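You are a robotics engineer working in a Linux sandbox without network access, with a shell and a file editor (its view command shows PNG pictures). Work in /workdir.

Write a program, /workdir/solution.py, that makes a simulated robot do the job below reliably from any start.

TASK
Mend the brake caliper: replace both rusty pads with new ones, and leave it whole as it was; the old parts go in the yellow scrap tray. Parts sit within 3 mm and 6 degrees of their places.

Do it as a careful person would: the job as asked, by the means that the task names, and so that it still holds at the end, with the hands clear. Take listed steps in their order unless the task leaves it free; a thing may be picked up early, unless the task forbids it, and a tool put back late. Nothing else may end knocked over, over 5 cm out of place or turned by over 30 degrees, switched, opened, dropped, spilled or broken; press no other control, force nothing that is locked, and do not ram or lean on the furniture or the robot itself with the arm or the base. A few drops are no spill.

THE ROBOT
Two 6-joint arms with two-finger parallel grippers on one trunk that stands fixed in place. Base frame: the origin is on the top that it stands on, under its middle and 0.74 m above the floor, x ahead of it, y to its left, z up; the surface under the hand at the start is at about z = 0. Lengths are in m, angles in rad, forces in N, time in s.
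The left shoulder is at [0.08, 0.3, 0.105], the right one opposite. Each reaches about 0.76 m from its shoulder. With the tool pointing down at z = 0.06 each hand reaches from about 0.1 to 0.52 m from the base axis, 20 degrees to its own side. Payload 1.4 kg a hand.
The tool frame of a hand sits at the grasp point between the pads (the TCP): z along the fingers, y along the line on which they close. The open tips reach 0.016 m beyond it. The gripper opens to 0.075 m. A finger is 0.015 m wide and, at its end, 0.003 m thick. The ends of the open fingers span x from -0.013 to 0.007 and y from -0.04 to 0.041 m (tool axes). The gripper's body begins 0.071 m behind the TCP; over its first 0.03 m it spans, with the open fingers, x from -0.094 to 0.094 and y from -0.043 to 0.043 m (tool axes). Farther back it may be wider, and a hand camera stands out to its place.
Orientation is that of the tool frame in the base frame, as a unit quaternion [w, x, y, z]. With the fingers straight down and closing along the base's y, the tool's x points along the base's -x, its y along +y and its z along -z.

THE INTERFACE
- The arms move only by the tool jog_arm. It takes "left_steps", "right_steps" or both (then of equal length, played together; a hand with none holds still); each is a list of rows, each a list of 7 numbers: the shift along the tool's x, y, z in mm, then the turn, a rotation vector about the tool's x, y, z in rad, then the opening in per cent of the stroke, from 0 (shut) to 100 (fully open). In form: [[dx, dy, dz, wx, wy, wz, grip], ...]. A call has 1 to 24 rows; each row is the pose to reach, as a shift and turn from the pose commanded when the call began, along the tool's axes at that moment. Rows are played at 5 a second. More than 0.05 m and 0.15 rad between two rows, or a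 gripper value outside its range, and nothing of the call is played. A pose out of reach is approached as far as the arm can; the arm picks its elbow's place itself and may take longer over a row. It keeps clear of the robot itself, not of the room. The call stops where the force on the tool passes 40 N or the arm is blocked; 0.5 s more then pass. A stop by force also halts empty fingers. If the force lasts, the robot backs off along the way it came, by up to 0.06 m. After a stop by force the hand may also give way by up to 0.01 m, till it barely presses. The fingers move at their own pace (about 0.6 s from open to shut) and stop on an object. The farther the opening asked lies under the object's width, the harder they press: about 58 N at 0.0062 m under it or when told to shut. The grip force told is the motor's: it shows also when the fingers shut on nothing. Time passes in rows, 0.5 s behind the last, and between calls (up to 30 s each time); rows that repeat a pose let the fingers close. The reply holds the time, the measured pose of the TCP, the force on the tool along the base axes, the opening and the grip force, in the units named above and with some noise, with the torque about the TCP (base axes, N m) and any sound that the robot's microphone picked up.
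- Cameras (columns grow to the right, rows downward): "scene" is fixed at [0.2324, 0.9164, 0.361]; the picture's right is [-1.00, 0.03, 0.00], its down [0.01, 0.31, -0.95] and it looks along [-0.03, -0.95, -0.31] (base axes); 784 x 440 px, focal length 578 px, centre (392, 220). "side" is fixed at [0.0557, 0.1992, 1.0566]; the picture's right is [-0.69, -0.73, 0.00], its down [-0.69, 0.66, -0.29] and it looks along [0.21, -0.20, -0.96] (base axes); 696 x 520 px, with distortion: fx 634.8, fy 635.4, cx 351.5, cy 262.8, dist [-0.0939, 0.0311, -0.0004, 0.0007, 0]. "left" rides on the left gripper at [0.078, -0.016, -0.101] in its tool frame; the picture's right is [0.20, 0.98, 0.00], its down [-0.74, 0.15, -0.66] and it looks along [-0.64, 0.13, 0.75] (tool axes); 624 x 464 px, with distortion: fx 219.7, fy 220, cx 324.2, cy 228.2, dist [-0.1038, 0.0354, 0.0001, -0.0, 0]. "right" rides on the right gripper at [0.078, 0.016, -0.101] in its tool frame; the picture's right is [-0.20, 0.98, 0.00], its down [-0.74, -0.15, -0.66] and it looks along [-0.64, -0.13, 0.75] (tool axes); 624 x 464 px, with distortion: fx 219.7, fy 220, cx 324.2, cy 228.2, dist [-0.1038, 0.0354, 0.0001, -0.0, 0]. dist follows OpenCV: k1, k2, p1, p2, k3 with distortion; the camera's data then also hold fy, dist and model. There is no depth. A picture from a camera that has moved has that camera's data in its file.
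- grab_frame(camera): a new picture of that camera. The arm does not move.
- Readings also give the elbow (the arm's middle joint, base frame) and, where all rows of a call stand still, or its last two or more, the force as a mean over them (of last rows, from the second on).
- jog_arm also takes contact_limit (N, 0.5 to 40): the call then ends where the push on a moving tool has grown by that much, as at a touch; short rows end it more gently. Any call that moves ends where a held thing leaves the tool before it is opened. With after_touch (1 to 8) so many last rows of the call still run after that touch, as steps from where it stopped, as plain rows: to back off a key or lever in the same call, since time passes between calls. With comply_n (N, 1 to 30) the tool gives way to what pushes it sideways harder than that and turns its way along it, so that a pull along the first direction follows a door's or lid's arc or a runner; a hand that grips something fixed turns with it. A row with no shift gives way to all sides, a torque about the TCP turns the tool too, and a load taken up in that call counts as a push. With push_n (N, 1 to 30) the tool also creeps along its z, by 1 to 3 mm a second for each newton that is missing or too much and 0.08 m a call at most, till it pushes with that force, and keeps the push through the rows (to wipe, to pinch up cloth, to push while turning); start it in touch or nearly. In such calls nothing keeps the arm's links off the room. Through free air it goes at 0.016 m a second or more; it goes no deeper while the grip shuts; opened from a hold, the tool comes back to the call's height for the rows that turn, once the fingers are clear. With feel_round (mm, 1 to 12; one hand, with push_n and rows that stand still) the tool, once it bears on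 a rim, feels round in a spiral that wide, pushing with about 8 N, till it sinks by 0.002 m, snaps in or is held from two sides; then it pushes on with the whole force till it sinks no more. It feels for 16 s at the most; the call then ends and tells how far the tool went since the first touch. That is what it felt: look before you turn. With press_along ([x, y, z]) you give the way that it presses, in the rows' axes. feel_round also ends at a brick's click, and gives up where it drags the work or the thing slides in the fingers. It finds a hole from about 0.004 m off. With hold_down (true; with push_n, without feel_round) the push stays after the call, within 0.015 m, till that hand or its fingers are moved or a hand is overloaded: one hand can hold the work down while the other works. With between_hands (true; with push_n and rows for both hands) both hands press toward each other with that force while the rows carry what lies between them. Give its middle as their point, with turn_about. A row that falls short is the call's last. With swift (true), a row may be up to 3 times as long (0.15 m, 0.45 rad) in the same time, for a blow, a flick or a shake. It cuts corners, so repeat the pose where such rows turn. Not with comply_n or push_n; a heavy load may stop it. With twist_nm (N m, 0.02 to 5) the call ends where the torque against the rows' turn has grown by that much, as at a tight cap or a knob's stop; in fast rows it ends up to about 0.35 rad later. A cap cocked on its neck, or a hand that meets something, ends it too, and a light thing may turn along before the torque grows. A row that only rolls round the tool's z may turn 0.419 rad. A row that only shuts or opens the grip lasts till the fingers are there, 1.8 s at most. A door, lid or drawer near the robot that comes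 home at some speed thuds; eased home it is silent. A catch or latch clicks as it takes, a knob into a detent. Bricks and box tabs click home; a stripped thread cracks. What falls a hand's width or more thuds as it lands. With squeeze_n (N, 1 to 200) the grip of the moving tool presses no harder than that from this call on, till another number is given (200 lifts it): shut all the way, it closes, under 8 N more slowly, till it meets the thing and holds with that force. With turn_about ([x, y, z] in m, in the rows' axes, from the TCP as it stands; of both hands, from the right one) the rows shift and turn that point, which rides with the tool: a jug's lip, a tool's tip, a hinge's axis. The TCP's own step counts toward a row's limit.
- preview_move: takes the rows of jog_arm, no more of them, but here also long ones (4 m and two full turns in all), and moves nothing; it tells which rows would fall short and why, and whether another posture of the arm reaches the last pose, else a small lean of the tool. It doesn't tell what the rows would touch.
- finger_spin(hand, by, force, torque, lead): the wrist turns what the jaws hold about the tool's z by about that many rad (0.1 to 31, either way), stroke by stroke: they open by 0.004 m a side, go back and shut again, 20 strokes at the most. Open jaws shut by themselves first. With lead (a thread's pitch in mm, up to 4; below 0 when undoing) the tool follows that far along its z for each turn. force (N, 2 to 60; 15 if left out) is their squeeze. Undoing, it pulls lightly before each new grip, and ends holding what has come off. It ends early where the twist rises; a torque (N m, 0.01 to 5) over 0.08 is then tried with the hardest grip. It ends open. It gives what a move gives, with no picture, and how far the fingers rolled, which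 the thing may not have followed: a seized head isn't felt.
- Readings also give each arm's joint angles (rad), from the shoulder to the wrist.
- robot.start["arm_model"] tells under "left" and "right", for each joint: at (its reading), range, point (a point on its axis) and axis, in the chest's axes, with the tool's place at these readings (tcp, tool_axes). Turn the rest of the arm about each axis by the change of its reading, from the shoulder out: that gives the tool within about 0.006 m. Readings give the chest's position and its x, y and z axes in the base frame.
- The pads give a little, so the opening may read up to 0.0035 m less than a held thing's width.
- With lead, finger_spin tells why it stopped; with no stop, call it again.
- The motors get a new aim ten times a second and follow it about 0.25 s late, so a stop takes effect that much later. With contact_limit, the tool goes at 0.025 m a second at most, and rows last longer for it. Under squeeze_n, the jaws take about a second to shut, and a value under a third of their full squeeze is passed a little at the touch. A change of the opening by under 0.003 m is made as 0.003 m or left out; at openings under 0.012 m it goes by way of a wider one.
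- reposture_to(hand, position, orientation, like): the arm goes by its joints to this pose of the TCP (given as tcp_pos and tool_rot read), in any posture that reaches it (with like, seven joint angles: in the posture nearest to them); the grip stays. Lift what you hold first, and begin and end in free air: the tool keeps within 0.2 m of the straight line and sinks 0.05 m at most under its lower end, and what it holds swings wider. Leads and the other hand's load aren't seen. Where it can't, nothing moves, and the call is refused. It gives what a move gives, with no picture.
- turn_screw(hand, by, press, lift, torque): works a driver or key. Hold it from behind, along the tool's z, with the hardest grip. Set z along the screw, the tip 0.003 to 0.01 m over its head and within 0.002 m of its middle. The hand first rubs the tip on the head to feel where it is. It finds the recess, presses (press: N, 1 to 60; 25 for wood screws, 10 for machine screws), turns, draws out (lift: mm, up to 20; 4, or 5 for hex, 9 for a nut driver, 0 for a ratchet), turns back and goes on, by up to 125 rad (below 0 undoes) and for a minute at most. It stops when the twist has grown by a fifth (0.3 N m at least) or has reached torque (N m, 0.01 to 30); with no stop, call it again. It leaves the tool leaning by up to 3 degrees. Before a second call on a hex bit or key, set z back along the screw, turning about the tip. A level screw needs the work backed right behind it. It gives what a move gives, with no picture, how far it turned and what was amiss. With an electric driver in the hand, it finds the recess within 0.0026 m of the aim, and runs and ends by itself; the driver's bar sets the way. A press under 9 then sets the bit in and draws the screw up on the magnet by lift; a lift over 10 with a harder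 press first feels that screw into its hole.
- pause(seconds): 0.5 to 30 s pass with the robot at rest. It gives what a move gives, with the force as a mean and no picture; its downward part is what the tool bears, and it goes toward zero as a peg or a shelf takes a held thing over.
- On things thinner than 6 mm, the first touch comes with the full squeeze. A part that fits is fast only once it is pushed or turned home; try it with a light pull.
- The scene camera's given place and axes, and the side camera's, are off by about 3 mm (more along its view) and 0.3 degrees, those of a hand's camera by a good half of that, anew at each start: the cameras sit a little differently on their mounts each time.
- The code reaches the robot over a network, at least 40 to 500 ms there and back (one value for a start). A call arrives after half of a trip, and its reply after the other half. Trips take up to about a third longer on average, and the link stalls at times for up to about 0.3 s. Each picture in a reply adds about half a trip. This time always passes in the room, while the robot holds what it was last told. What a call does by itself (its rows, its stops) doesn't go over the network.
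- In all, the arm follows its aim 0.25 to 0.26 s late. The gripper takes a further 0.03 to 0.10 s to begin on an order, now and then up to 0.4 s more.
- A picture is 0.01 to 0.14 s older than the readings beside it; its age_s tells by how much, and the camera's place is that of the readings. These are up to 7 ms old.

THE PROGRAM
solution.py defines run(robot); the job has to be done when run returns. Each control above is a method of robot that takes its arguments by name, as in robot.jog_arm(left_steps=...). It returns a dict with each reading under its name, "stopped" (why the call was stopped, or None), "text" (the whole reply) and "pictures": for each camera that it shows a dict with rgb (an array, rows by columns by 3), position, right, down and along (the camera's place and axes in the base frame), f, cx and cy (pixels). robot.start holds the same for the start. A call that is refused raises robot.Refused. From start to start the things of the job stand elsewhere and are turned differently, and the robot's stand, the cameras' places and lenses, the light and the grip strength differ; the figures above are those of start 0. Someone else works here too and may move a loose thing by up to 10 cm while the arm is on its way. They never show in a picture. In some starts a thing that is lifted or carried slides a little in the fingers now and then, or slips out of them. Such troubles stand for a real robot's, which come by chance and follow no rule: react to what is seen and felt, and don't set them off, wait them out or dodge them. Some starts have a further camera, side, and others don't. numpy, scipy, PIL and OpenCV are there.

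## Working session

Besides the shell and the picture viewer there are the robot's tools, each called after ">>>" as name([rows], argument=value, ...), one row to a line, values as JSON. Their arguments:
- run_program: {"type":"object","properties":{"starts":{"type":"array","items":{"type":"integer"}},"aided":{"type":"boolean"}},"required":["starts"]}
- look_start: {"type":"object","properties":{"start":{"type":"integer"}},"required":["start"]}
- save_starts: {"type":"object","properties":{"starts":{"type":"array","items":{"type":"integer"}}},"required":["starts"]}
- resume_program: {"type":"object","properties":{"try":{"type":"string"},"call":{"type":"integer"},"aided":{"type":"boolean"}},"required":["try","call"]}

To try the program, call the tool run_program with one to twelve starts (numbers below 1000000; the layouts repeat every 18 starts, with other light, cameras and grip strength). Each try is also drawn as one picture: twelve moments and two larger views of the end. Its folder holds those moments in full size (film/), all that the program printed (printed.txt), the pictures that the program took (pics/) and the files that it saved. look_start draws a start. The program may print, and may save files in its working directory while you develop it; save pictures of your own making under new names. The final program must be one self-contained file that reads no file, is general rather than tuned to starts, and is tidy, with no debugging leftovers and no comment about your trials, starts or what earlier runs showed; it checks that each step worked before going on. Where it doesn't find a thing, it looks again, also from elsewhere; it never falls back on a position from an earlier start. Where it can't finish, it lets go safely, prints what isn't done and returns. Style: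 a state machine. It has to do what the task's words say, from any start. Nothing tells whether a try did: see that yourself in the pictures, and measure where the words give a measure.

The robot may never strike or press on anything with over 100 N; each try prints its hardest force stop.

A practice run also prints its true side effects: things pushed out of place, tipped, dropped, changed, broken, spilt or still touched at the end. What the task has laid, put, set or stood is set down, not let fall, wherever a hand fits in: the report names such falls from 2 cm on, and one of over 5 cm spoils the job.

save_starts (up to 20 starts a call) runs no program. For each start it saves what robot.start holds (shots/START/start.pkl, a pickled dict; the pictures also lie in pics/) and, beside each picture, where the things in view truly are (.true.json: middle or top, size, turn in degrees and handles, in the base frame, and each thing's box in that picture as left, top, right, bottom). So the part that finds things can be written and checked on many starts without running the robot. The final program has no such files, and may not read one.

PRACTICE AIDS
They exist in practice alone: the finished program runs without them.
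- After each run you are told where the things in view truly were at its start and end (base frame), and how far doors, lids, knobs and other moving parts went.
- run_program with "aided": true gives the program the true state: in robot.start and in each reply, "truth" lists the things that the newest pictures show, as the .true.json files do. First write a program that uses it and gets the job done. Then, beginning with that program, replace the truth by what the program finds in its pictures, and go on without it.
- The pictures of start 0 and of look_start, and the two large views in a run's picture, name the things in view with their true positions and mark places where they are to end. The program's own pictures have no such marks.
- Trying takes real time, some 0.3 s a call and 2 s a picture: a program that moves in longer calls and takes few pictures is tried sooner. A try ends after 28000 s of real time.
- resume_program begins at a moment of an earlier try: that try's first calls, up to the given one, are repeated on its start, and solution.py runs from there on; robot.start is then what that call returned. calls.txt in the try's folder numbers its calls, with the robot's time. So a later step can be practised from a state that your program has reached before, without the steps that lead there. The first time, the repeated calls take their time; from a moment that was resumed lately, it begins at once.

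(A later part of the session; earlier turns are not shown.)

View /workdir/v/side0.png

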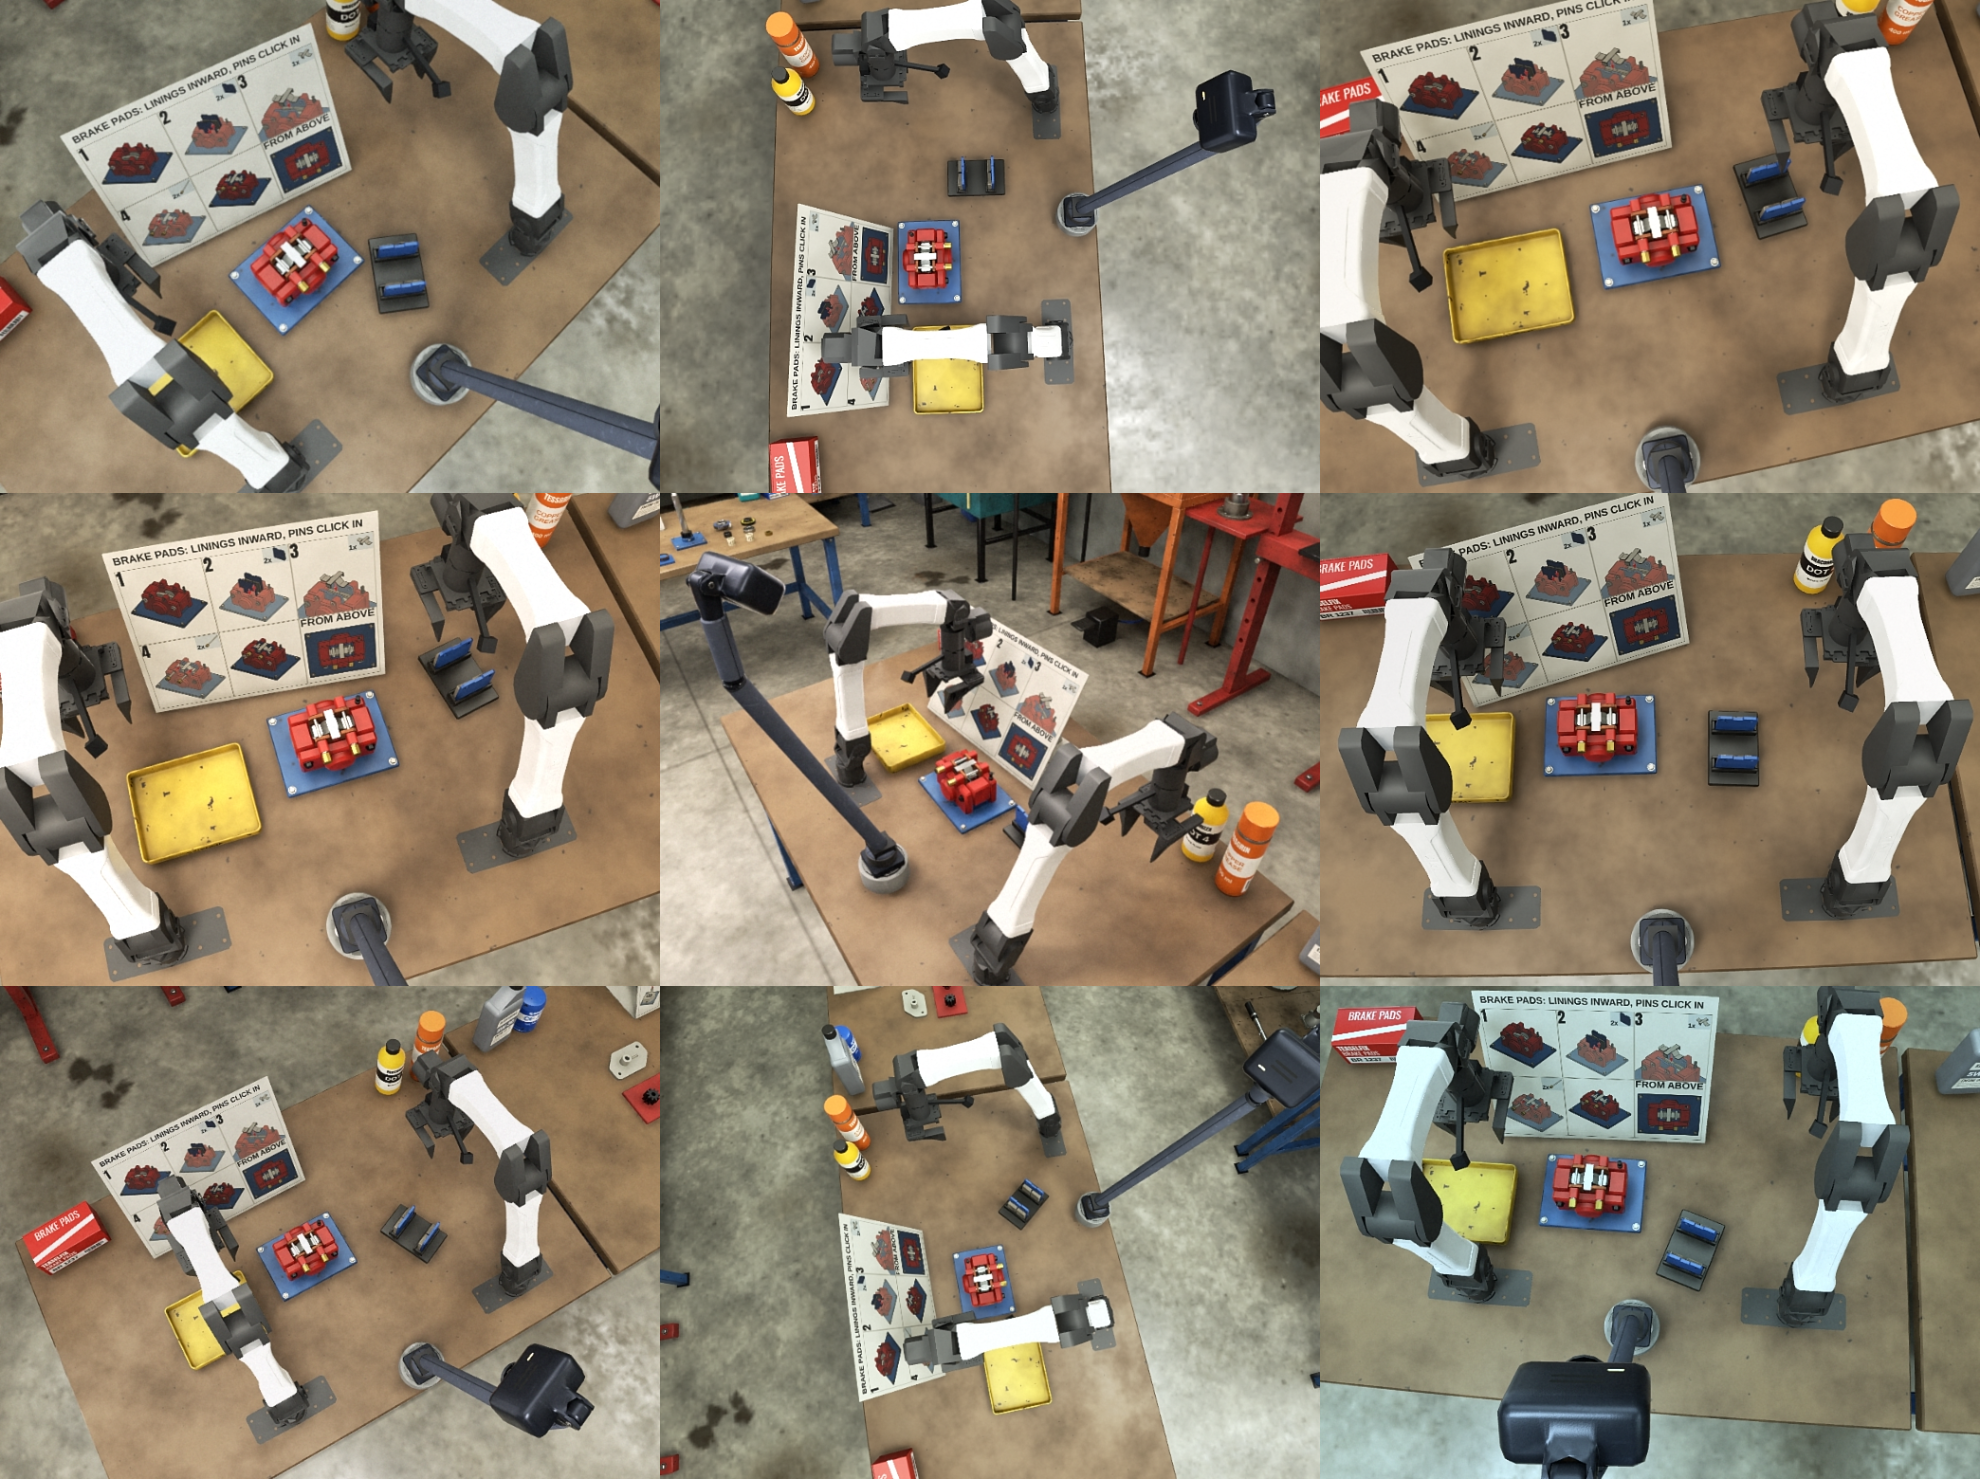

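View /workdir/v/scene0.png

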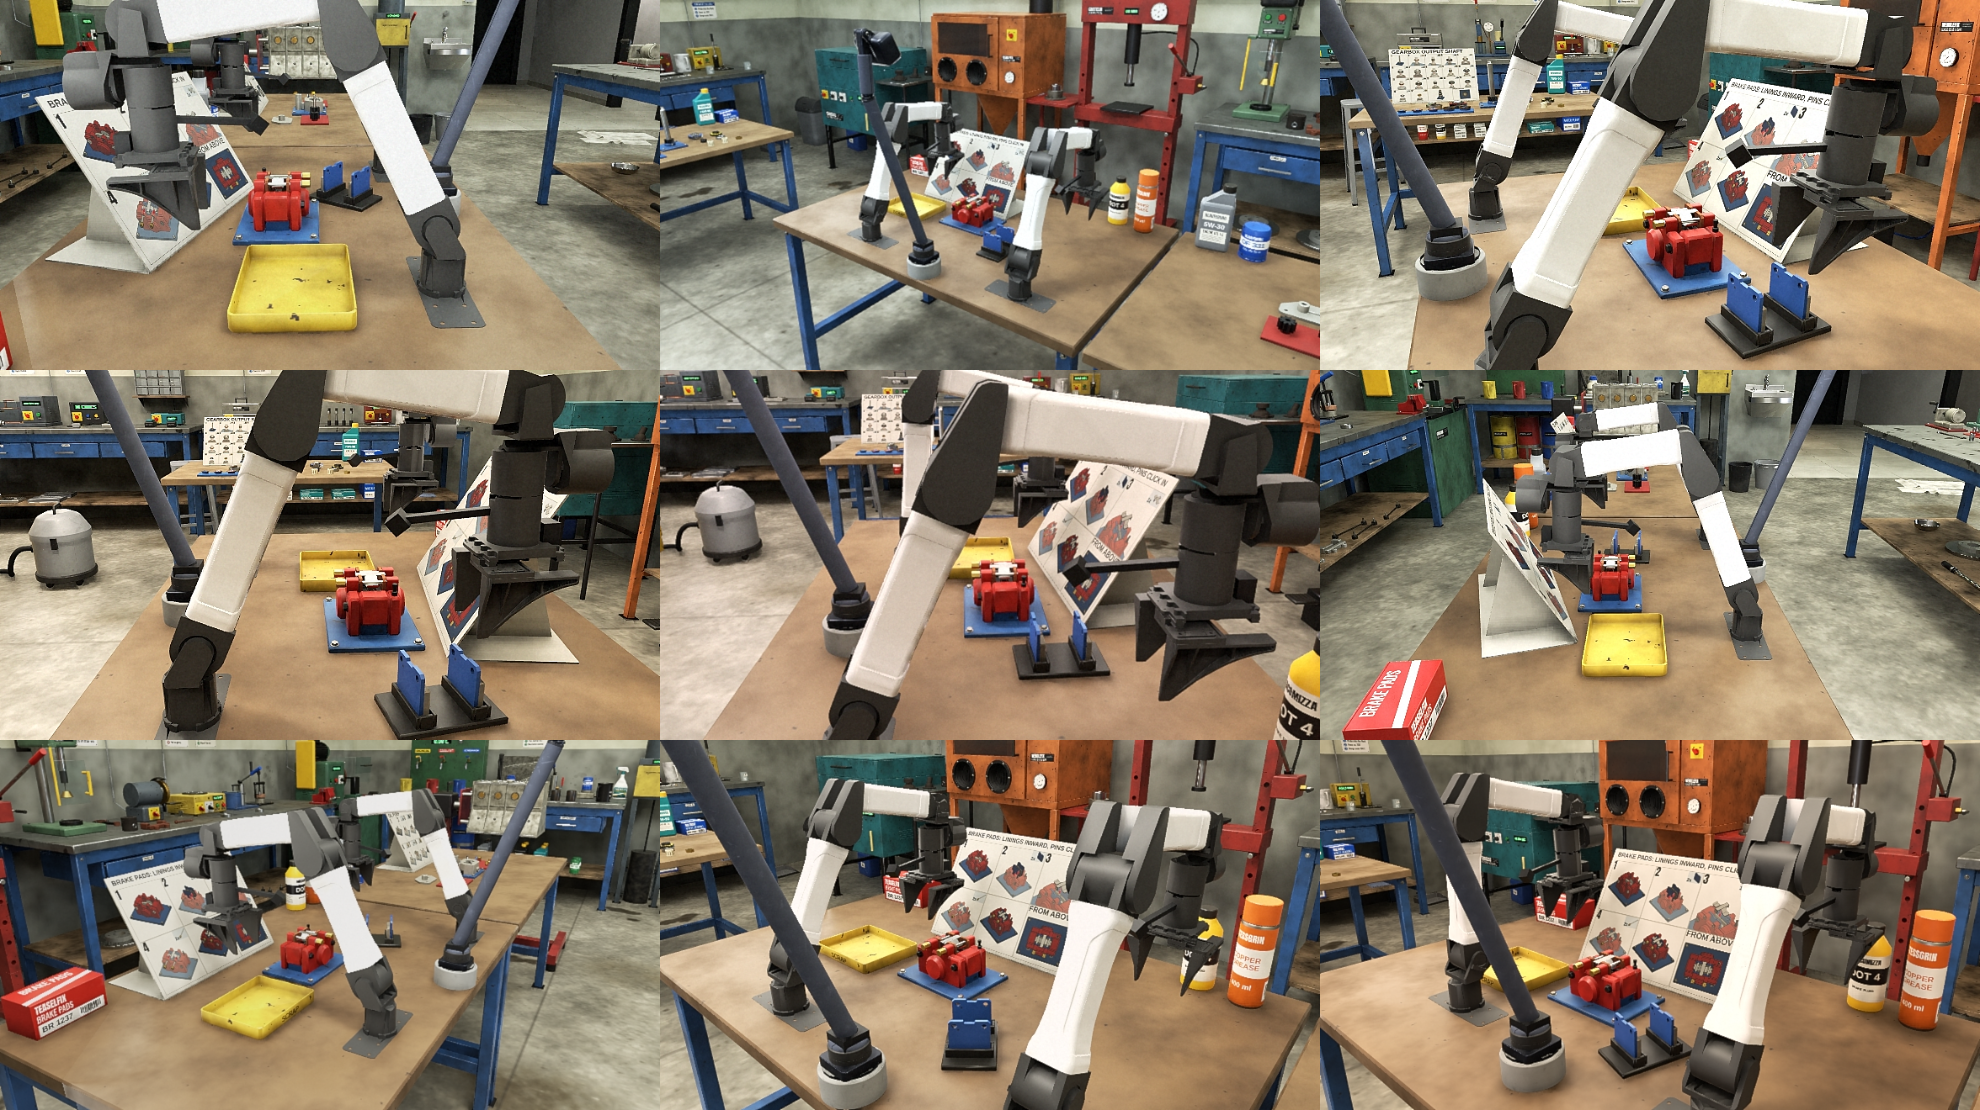

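```bash
cd /workdir; cat > crop.py <<'E'
import cv2,sys
f,x0,y0,x1,y1,s=sys.argv[1],*map(int,sys.argv[2:7])
im=cv2.imread(f)[y0:y1,x0:x1]
cv2.imwrite(sys.argv[7] if len(sys.argv)>7 else 'v/c.png',cv2.resize(im,None,fx=s,fy=s,interpolation=cv2.INTER_CUBIC))
E
python3 crop.py shots/3/pics/000_side.png 100 10 560 330 3 v/c1.png;python3 crop.py shots/3/pics/000_scene.png 340 200 620 440 4 v/c2.png
```

```text
(no output)
```

View /workdir/v/c1.png

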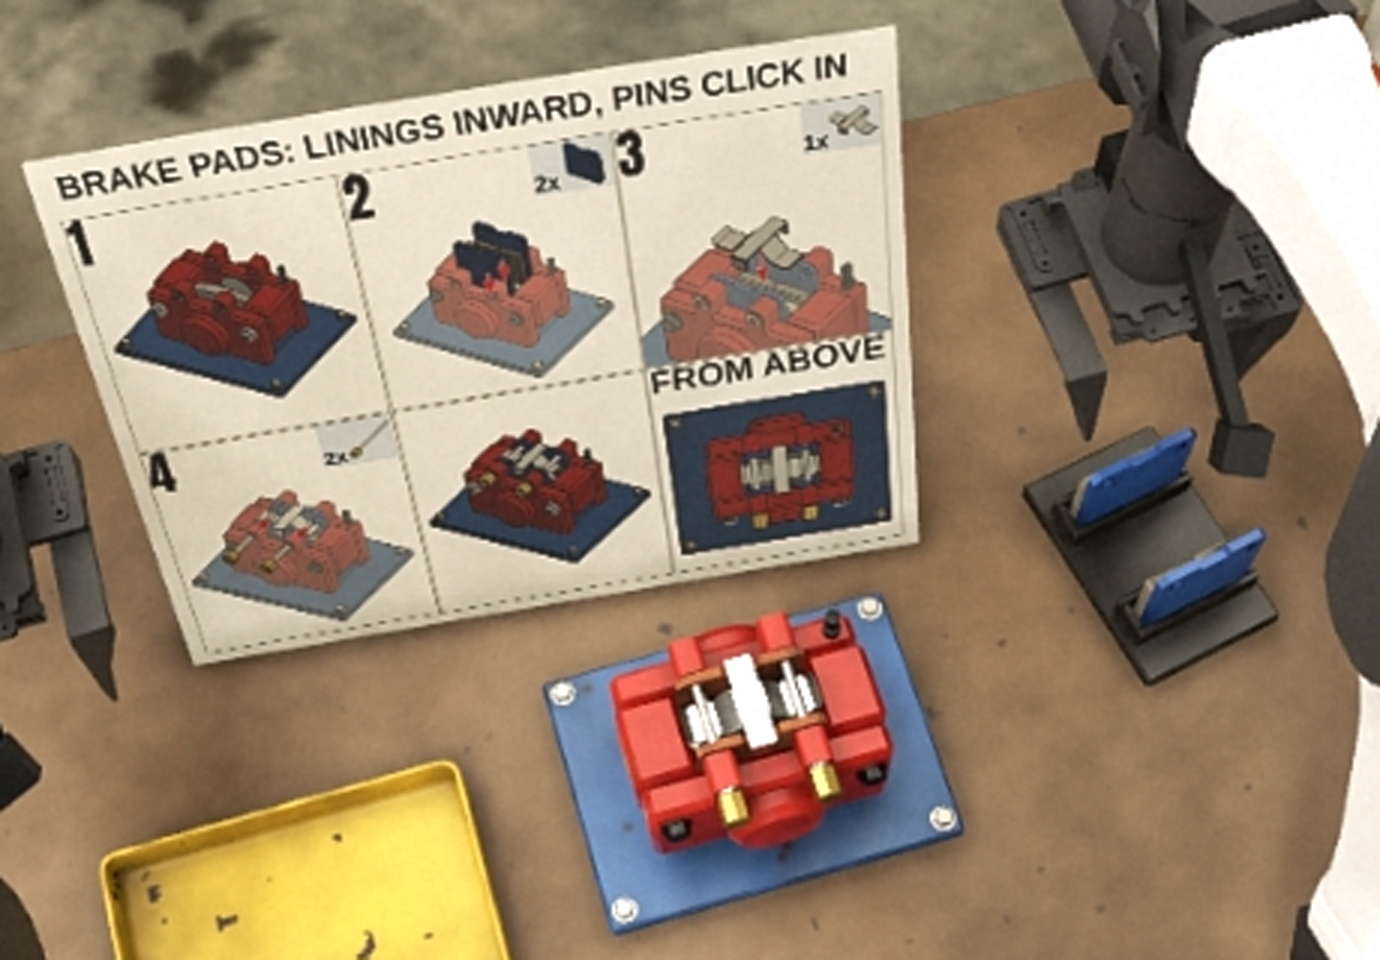

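View /workdir/v/c2.png

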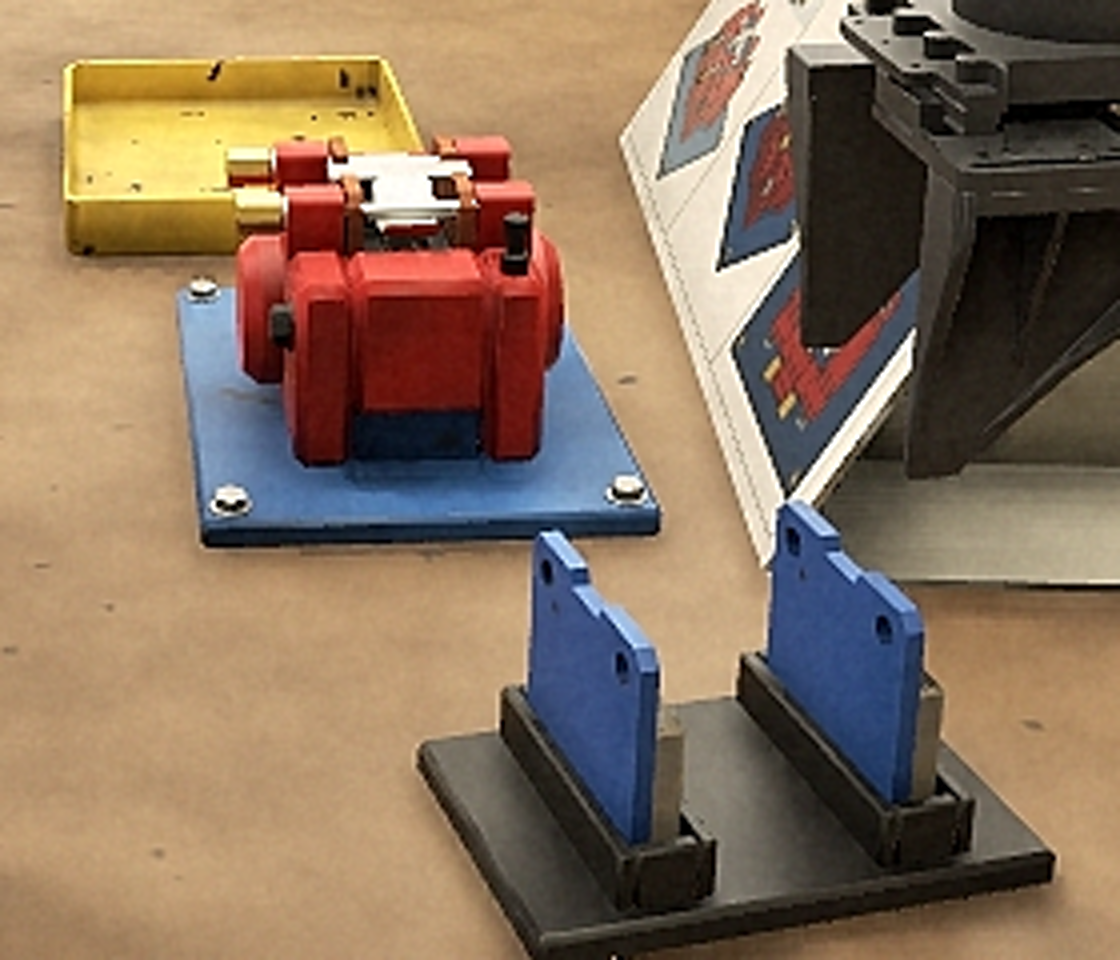

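```bash
cd /workdir; mkdir -p dev; cat > dev/base.py <<'E'
import numpy as np, cv2, pickle, time
from scipy.spatial.transform import Rotation as Rot
np.set_printoptions(precision=4, suppress=True, linewidth=160)

def quat_mat(q):
    return Rot.from_quat([q[1], q[2], q[3], q[0]]).as_matrix()
def rv(v):
    return cv2.Rodrigues(np.asarray(v, float))[0]
def logr(R):
    return Rot.from_matrix(R).as_rotvec()
def pose(R=None, p=None):
    T = np.eye(4)
    if R is not None: T[:3, :3] = R
    if p is not None: T[:3, 3] = p
    return T
def inv(T):
    return pose(T[:3, :3].T, -T[:3, :3].T @ T[:3, 3])
DOWN = np.diag([-1., 1., -1.])
def Rx(a): return rv([a, 0, 0])
def Ry(a): return rv([0, a, 0])
def Rz(a): return rv([0, 0, a])
rad = np.radians

class Kin:
    def __init__(s, start, side):
        m = start['arm_model'][side]
        s.idx = [i for i, a in enumerate(m['axis']) if np.linalg.norm(a) > .5]
        s.at = np.array(m['at'])[s.idx]
        s.range = np.array(m['range'])[s.idx]
        c = np.array(start['chest position'])
        s.pt = np.array(m['point'])[s.idx] + c
        s.ax = np.array(m['axis'])[s.idx]; s.ax /= np.linalg.norm(s.ax, axis=1)[:, None]
        u, _, vt = np.linalg.svd(np.array(m['tool_axes']).T)
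        s.T0 = pose(u @ vt, np.array(m['tcp']) + c)
    def chain(s, q):
        R = np.eye(3); t = np.zeros(3); P = []; A = []
        for p, a, d in zip(s.pt, s.ax, q - s.at):
            P.append(R @ p + t); A.append(R @ a)
            r = rv(a * d)
            t = t + R @ (p - r @ p); R = R @ r
        return pose(R, t) @ s.T0, np.array(P), np.array(A)
    def fk(s, q): return s.chain(q)[0]
    def jac(s, q):
        T, P, A = s.chain(q)
        return T, np.vstack([np.cross(A, T[:3, 3] - P).T, A.T])
    def ik(s, T, q=None):
        q = s.at.copy() if q is None else np.array(q, float)
        for _ in range(40):
            F, J = s.jac(q)
            e = np.r_[T[:3, 3] - F[:3, 3], logr(T[:3, :3] @ F[:3, :3].T)]
            if np.abs(e).max() < 1e-5: return q
            d = np.linalg.solve(J.T @ J + 1e-5 * np.eye(6), J.T @ e)
            q = q + d * min(1, .5 / np.abs(d).max())
        return None

LOG = []
class Arm:
    def __init__(s, robot, side):
        s.robot, s.side = robot, side
        s.kin = Kin(robot.start, side)
        s.take(robot.start); s.cmd = s.T.copy(); s.grip = min(100, s.width / .075 * 100)
    def take(s, r):
        k = s.side + '_'
        if k + 'tcp_pos' in r:
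            s.T = pose(quat_mat(r[k + 'tool_rot']), r[k + 'tcp_pos'])
            s.q = np.array(r[k + 'joint angles'])[s.kin.idx]
            s.width = r[k + 'grip_width']; s.force = np.array(r[k + 'force'])
        s.last = r
    def rows(s, poses, grip=None, **kw):
        if grip is not None: s.grip = grip
        rows = []
        for T in poses:
            D = inv(s.cmd) @ T
            rows.append([float(x) for x in np.r_[D[:3, 3] * 1000, logr(D[:3, :3]), s.grip]])
        r = s.robot.jog_arm(**{s.side + '_steps': rows}, **kw)
        s.take(r); s.cmd = poses[-1].copy()
        LOG.append(dict(kind='jog', side=s.side, cmd=s.cmd.copy(), T=s.T.copy(), q=s.q.copy(), r={k: v for k, v in r.items() if k != 'pictures'}, npic=list(r.get('pictures', {}))))
        if r['stopped']:
            print('STOP', r['stopped']); s.cmd = s.T.copy()
        return r
    def line(s, T, step=.03, turn=.12, hold=0, **kw):
        d = T[:3, 3] - s.cmd[:3, 3]; w = logr(T[:3, :3] @ s.cmd[:3, :3].T)
        n = max(1, int(np.ceil(max(np.linalg.norm(d) / step, np.linalg.norm(w) / turn))))
        P = [pose(rv(w * i / n) @ s.cmd[:3, :3], s.cmd[:3, 3] + d * i / n) for i in range(1, n + 1)] + [T] * hold
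        for i in range(0, len(P), 24):
            r = s.rows(P[i:i + 24], **kw)
            if r['stopped']: break
        return r
    def err(s, T):
        return np.r_[(s.T[:3, 3] - T[:3, 3]) * 1000, np.degrees(logr(s.T[:3, :3] @ T[:3, :3].T))]
    def shot(s, name, cam=None):
        r = s.robot.grab_frame(camera=cam or s.side); s.take(r)
        p = r['pictures'][cam or s.side]
        LOG.append(dict(kind='pic', name=name, cam=cam or s.side, side=s.side, pic=p, cmd=s.cmd.copy(), T=s.T.copy(), q=s.q.copy(), r={k: v for k, v in r.items() if k != 'pictures'}))
        return p
def truth(r, name):
    t = r['truth']
    t = t['things'] if isinstance(t, dict) else t
    return [x for x in t if x['name'] == name]
def save():
    pickle.dump(LOG, open('log.pkl', 'wb'))
E
cat > dev/e1.py <<'E'
def run(robot):
    L = Arm(robot, 'left'); R = Arm(robot, 'right')
    C = np.array(truth(robot.start, 'pad spring')[0]['centre']); C[2] = 0
    print(C)
    try:
        r = L.line(pose(DOWN, L.cmd[:3, 3] + [-.05, 0, .02]))
        print(r['text']); print(list(r), list(r.get('pictures', {})))
        views = [(0, 0, [-.0, 0, .14]), (0, 0, [.04, 0.016, .125]), (0, 0, [-.05, 0.04, .125]), (0, 0, [-.05, 0.0, .125]), (0, 0, [-.09, 0.016, .10]),
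                 (-45, 0, [0.0, 0, .135]), (-90, 0, [0.0, 0, .13]), (-90, 0, [0.016, -.04, .125]), (-90, 0, [0.016, .05, .125]), (-130, 0, [0, 0, .13]), (-45, 0, [0, 0, .14]), (40, 0, [0, 0, .135]), (0, 0, [0, 0, .14])]
        for i, (yaw, tilt, p) in enumerate(views):
            T = pose(Rz(rad(yaw)) @ DOWN, C + p)
            if L.T[2, 3] < .12: L.line(pose(L.cmd[:3, :3], L.cmd[:3, 3] + [0, 0, .03]))
            print(i, 'ik', L.kin.ik(T, L.q))
            r = L.line(T)
            print(i, r['clock'], 'err', L.err(T), 'q', L.q, 'F', L.force, 'fk', L.err(L.kin.fk(L.q)))
            L.shot(f'v{i}')
            print('   after', L.last['clock'], L.err(T))
            if i in (0, 6): L.shot(f's{i}', 'scene'); L.shot(f's{i}', 'side')
        print(L.last['text'])
    finally:
        save()
E
cat dev/base.py dev/e1.py > solution.py
```

```text
(no output)
```

>>> run_program(starts=[0], aided=true)

```text
start 0: the program crashed; ended at 4 s after 3 calls; force stops 0; side effects: none; picture: runs/002_start0/film.png
truly, at the start (base frame, m): new blue pad middle [0.15, -0.057, 0.043], turned -126.0 degrees; new blue pad middle [0.207, -0.098, 0.043], turned -126.0 degrees; pad spring middle [0.31, 0.05, 0.087], turned -90.0 degrees; pad pin middle [0.302, 0.074, 0.087], turned -90.0 degrees; pad pin middle [0.302, 0.026, 0.087], turned -90.0 degrees; rusty pad middle [0.296, 0.05, 0.063], turned -90.0 degrees; rusty pad middle [0.324, 0.05, 0.063], turned 90.0 degrees; scrap top [0.27, 0.305, 0.004], turned -90.0 degrees; yellow scrap tray middle [0.27, 0.305, 0.014], turned -90.0 degrees; brake fluid bottle middle [0.63, -0.37, 0.088], turned -90.0 degrees; copper grease can middle [0.62, -0.47, 0.108], turned -105.0 degrees; leaflet middle [0.531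, 0.02, 0.133], turned -105.0 degrees; pad holder middle [0.178, -0.078, 0.013], turned -126.0 degrees; brake pad box middle [0.62, 0.54, 0.038], turned -86.0 degrees
truly, at the end (base frame, m): new blue pad middle [0.15, -0.057, 0.043], turned -126.0 degrees; new blue pad middle [0.207, -0.098, 0.043], turned -126.0 degrees; pad spring middle [0.31, 0.05, 0.087], turned -90.0 degrees; pad pin middle [0.302, 0.074, 0.087], turned -90.0 degrees; pad pin middle [0.302, 0.026, 0.087], turned -90.0 degrees; rusty pad middle [0.296, 0.05, 0.063], turned -90.0 degrees; rusty pad middle [0.324, 0.05, 0.063], turned 90.0 degrees; scrap top [0.27, 0.305, 0.004], turned -90.0 degrees; leaflet middle [0.531, 0.02, 0.133], turned -105.0 degrees; pad holder middle [0.178, -0.078, 0.013], turned -126.0 degrees; brake fluid bottle middle [0.63, -0.37, 0.088], turned -90.0 degrees; copper grease can middle [0.62, -0.47, 0.108], turned -105.0 degrees; yellow scrap tray middle [0.27, 0.305, 0.014], turned -90.0 degrees
[0.31 0.05 0.  ]
clock: 1.2
left_tcp_pos: [0.3496, 0.2983, 0.1449]
left_tool_rot: [-0.001, 0.0, 1.0, -0.002]
left_force: [-2.6, -0.7, -1.3]
left_ft_torque: [0.04, -0.04, 0.01]
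left_grip_width: 0.0751
left_grip_force: 0.1
left_joint angles: [0.003, 0.239, 0.0, 1.478, 1.426, 1.567, 0.005]
left_elbow: [0.143, 0.2999, 0.3609]
right_tcp_pos: [0.3983, -0.2976, 0.131]
right_tool_rot: [0.0, -0.001, 1.0, 0.002]
right_force: [1.7, 0.0, -0.1]
right_ft_torque: [0.0, 0.0, 0.01]
right_grip_width: 0.0751
right_grip_force: 0.0
right_joint angles: [0.005, 0.435, 0.0, 1.271, 1.436, 1.567, 0.003]
right_elbow: [0.1911, -0.2992, 0.344]
left joints allow a turn about the tool's z of: [2.094, -2.094]
chest position: [-0.0002, 0.0, 0.1049]
chest axes: [[1.0, 0.0, 0.0], [0.0, 1.0, 0.0], [0.0, 0.0, 1.0]]
['stopped', 'text', 'clock', 'left_tcp_pos', 'left_tool_rot', 'left_force', 'left_ft_torque', 'left_grip_width', 'left_grip_force', 'left_joint angles', 'left_elbow', 'right_tcp_pos', 'right_tool_rot', 'right_force', 'right_ft_torque', 'right_grip_width', 'right_grip_force', 'right_joint angles', 'right_elbow', "left joints allow a turn about the tool's z of", 'chest position', 'chest axes', 'truth', 'pictures'] []
0 ik [0.7043 0.4583 1.1992 1.4842 1.5708 0.7043]
0 3.7 err [-0.7    -1.5    -1.3    -0.4584  0.1146 -0.2292] q [0.707 0.456 1.21  1.473 1.564 0.703] F [-2.6  2.3 -1.7] fk [ 0.3861  0.2366  0.4427 -0.0606 -0.021  -0.0027]
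Traceback (most recent call last):
  File "solution.py", line 118, in run
    print('   after', L.last['clock'], L.err(T))
                      ~~~~~~^^^^^^^^^
KeyError: 'clock'
```

```bash
cd /workdir; ls -R runs/002_start0 | head -30; cat runs/002_start0/calls.txt | cut -c1-300; python3 -c "
import pickle
L=pickle.load(open('runs/002_start0/log.pkl','rb'))
r=L[-1]['r']; print({k:v for k,v in r.items() if k!='truth'}); print(r.get('truth'))"
sed -i "s/L.last\['clock'\], //" dev/e1.py; cat dev/base.py dev/e1.py > solution.py
```

```text
runs/002_start0:
calls.txt
film
film.png
log.pkl
pics
printed.txt
solution.py

runs/002_start0/film:
00_0s.png
01_0s.png
02_0s.png
03_0s.png
04_0s.png
05_0s.png
06_4s.png
07_4s.png
08_4s.png
09_4s.png
10_4s.png
11_4s.png

runs/002_start0/pics:
000_left.json
000_left.png
000_right.json
000_right.png
000_scene.json
000_scene.png
1 1.2 s jog_arm
2 3.7 s jog_arm
3 3.9 s grab_frame
{'stopped': None, 'text': 'taken', 'taken': ''}
[{'name': 'new blue pad', 'centre': [0.15, -0.057, 0.043], 'size': [0.068, 0.015, 0.066], 'yaw': -126.0, 'tilt': 0, 'foot_top_z': [0.01, 0.076]}, {'name': 'new blue pad', 'centre': [0.207, -0.098, 0.043], 'size': [0.068, 0.015, 0.066], 'yaw': -126.0, 'tilt': 0, 'foot_top_z': [0.01, 0.076]}, {'name': 'pad spring', 'centre': [0.31, 0.05, 0.087], 'size': [0.072, 0.05, 0.013], 'yaw': -90.0, 'tilt': 0, 'foot_top_z': [0.081, 0.094]}, {'name': 'pad pin', 'centre': [0.302, 0.074, 0.087], 'size': [0.015, 0.015, 0.103], 'yaw': -90.0, 'tilt': 90, 'foot_top_z': [0.08, 0.095]}, {'name': 'pad pin', 'centre': [0.302, 0.026, 0.087], 'size': [0.015, 0.015, 0.103], 'yaw': -90.0, 'tilt': 90, 'foot_top_z': [0.08, 0.095]}, {'name': 'rusty pad', 'centre': [0.296, 0.05, 0.063], 'size': [0.068, 0.015, 0.066], 'yaw': -90.0, 'tilt': 0, 'foot_top_z':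 [0.03, 0.096]}, {'name': 'rusty pad', 'centre': [0.324, 0.05, 0.063], 'size': [0.068, 0.015, 0.066], 'yaw': 90.0, 'tilt': 0, 'foot_top_z': [0.03, 0.096]}, {'name': 'scrap', 'top': [0.27, 0.305, 0.004], 'size': [0.194, 0.154], 'yaw': -90.0}, {'name': 'leaflet', 'centre': [0.531, 0.02, 0.133], 'size': [0.42, 0.193, 0.265], 'yaw': -105.0, 'tilt': 0, 'foot_top_z': [0.0, 0.265]}, {'name': 'pad holder', 'centre': [0.178, -0.078, 0.013], 'size': [0.09, 0.14, 0.026], 'yaw': -126.0, 'tilt': 0, 'foot_top_z': [0.0, 0.026]}, {'name': 'brake fluid bottle', 'centre': [0.63, -0.37, 0.088], 'size': [0.068, 0.068, 0.175], 'yaw': -90.0, 'tilt': 0, 'foot_top_z': [0.0, 0.175]}, {'name': 'copper grease can', 'centre': [0.62, -0.47, 0.108], 'size': [0.065, 0.065, 0.215], 'yaw': -105.0, 'tilt': 0, 'foot_top_z': [0.0, 0.215]}, {'name': 'yellow scrap tray', 'centre': [0.27, 0.305, 0.014], 'size': [0.2, 0.16, 0.028], 'yaw': -90.0, 'tilt': 0, 'foot_top_z': [0.0, 0.028]}]
```

>>> run_program(starts=[0], aided=true)

```text
start 0: the program ran to its end; ended at 32 s after 32 calls; force stops 0; side effects: none; picture: runs/003_start0/film.png
truly, at the start (base frame, m): new blue pad middle [0.15, -0.057, 0.043], turned -126.0 degrees; new blue pad middle [0.207, -0.098, 0.043], turned -126.0 degrees; pad spring middle [0.31, 0.05, 0.087], turned -90.0 degrees; pad pin middle [0.302, 0.074, 0.087], turned -90.0 degrees; pad pin middle [0.302, 0.026, 0.087], turned -90.0 degrees; rusty pad middle [0.296, 0.05, 0.063], turned -90.0 degrees; rusty pad middle [0.324, 0.05, 0.063], turned 90.0 degrees; scrap top [0.27, 0.305, 0.004], turned -90.0 degrees; yellow scrap tray middle [0.27, 0.305, 0.014], turned -90.0 degrees; brake fluid bottle middle [0.63, -0.37, 0.088], turned -90.0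 degrees; copper grease can middle [0.62, -0.47, 0.108], turned -105.0 degrees; leaflet middle [0.531, 0.02, 0.133], turned -105.0 degrees; pad holder middle [0.178, -0.078, 0.013], turned -126.0 degrees; brake pad box middle [0.62, 0.54, 0.038], turned -86.0 degrees
truly, at the end (base frame, m): new blue pad middle [0.15, -0.057, 0.043], turned -126.0 degrees; new blue pad middle [0.207, -0.098, 0.043], turned -126.0 degrees; pad spring middle [0.31, 0.05, 0.087], turned -90.0 degrees; pad pin middle [0.302, 0.074, 0.087], turned -90.0 degrees; pad pin middle [0.302, 0.026, 0.087], turned -90.0 degrees; rusty pad middle [0.296, 0.05, 0.063], turned -90.0 degrees; rusty pad middle [0.324, 0.05, 0.063], turned 90.0 degrees; scrap top [0.27, 0.305, 0.004], turned -90.0 degrees; leaflet middle [0.531, 0.02, 0.133], turned -105.0 degrees; pad holder middle [0.178, -0.078, 0.013], turned -126.0 degrees; brake fluid bottle middle [0.63, -0.37, 0.088], turned -90.0 degrees; copper grease can middle [0.62, -0.47, 0.108], turned -105.0 degrees; yellow scrap tray middle [0.27, 0.305, 0.014], turned -90.0 degrees
    -4.4    -0.1    -0.4584 -0.3438  0.1146] q [0.853 0.162 1.747 1.222 1.569 0.853] F [ 2.4 -1.8  0.1] fk [ 0.2987 -0.0438 -0.3869  0.0715 -0.0188  0.1121]
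   after [ 3.8    -4.4    -0.1    -0.4584 -0.3438  0.1146]
5 ik [ 0.7851  0.5088  1.144   1.489   1.5708 -0.0004]
5 13.9 err [ 0.7    -1.4     0.7    -0.0257 -0.3614 -0.0282] q [0.787 0.511 1.136 1.491 1.574 0.002] F [-2.2  1.9 -1.7] fk [ 0.049  -0.392  -0.2759 -0.004  -0.0829 -0.0547]
   after [ 0.7    -1.4     0.7    -0.0257 -0.3614 -0.0282]
6 ik [ 0.8658  0.452   1.2484  1.4413  1.5708 -0.7051]
6 16.4 err [ 0.2    -0.3     0.      0.1621  0.1621  0.1621] q [ 0.866  0.459  1.239  1.449  1.569 -0.703] F [ 2.4 -3.   0.9] fk [ 0.3783  0.1906  0.0771 -0.0017 -0.1143  0.0554]
   after [ 0.2    -0.3     0.      0.1621  0.1621  0.1621]
7 ik [ 0.8979  0.6505  0.9601  1.5312  1.5708 -0.6729]
7 18.5 err [ 1.3    -0.5     0.     -0.081   0.081  -0.1621] q [ 0.897  0.656  0.949  1.536  1.569 -0.677] F [-2.8  4.  -1.8] fk [ 0.4281  0.2558 -0.4067  0.0155  0.0245  0.0181]
   after [ 1.3    -0.5     0.     -0.081   0.081  -0.1621]
8 ik [ 0.742   0.3443  1.4198  1.3776  1.5708 -0.8289]
8 20.2 err [1.3   0.3   0.4   0.162 0.162 0.081] q [ 0.74   0.353  1.407  1.388  1.571 -0.829] F [ 1.4 -2.5  0.7] fk [ 0.4405  0.1569 -0.0489 -0.0892 -0.0977 -0.0253]
   after [1.3   0.3   0.4   0.162 0.162 0.081]
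9 ik [ 0.907   0.3416  1.4036  1.3965  1.5708 -1.362 ]
9 22.4 err [0.6    0.1    0.9    0.     0.     0.3107] q [ 0.906  0.342  1.4    1.398  1.571 -1.358] F [ 2.4 -2.5  1.2] fk [0.1768 0.0713 0.135  0.0703 0.0679 0.025 ]
   after [0.6    0.1    0.9    0.     0.     0.3107]
10 ik [ 0.7851  0.5129  1.1176  1.5112  1.5708 -0.0004]
10 26.0 err [ 0.1    -0.6     0.5    -0.1498 -0.062  -0.178 ] q [ 0.785  0.513  1.114  1.513  1.571 -0.003] F [-4.1  2.4 -1.6] fk [-0.2237 -0.5283 -0.2731 -0.0883  0.0141 -0.0324]
   after [ 0.1    -0.6     0.5    -0.1498 -0.062  -0.178 ]
11 ik [0.6629 0.3436 1.3811 1.4171 1.5708 1.361 ]
11 29.8 err [-0.7    -0.1     0.      0.2154  0.0784 -0.1219] q [0.665 0.346 1.381 1.421 1.573 1.361] F [-2.8  2.8 -2.2] fk [ 0.2811 -0.4039  0.8407 -0.1056 -0.1292 -0.0029]
   after [-0.7    -0.1     0.      0.2154  0.0784 -0.1219]
12 ik [0.7043 0.4583 1.1992 1.4842 1.5708 0.7043]
12 32.0 err [ 1.5    -0.1     0.3    -0.1146  0.1146  0.2292] q [0.702 0.463 1.192 1.487 1.567 0.705] F [-1.8  1.7 -2. ] fk [ 0.6112  0.4316  0.1064  0.0413 -0.0403  0.0539]
   after [ 1.5    -0.1     0.3    -0.1146  0.1146  0.2292]
taken
```

```bash
cd /workdir; ls runs/003_start0/pics | grep png | tr '\n' ' '; python3 -c "
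import pickle,cv2,numpy as np
L=[l for l in pickle.load(open('runs/003_start0/log.pkl','rb')) if l['kind']=='pic' and l['cam']=='left']
ims=[l['pic']['rgb'][...,::-1] for l in L][:12]
cv2.imwrite('v/c.png',np.vstack([np.hstack(ims[i*3:i*3+3]) for i in range(4)]))
"
```

```text
000_left.png 000_right.png 000_scene.png 000_side.png 003_left.png 004_scene.png 005_side.png 007_left.png 009_left.png 011_left.png 014_left.png 017_left.png 020_left.png 021_scene.png 022_side.png 024_left.png 026_left.png 029_left.png 031_left.png 034_left.png 036_left.png 
```

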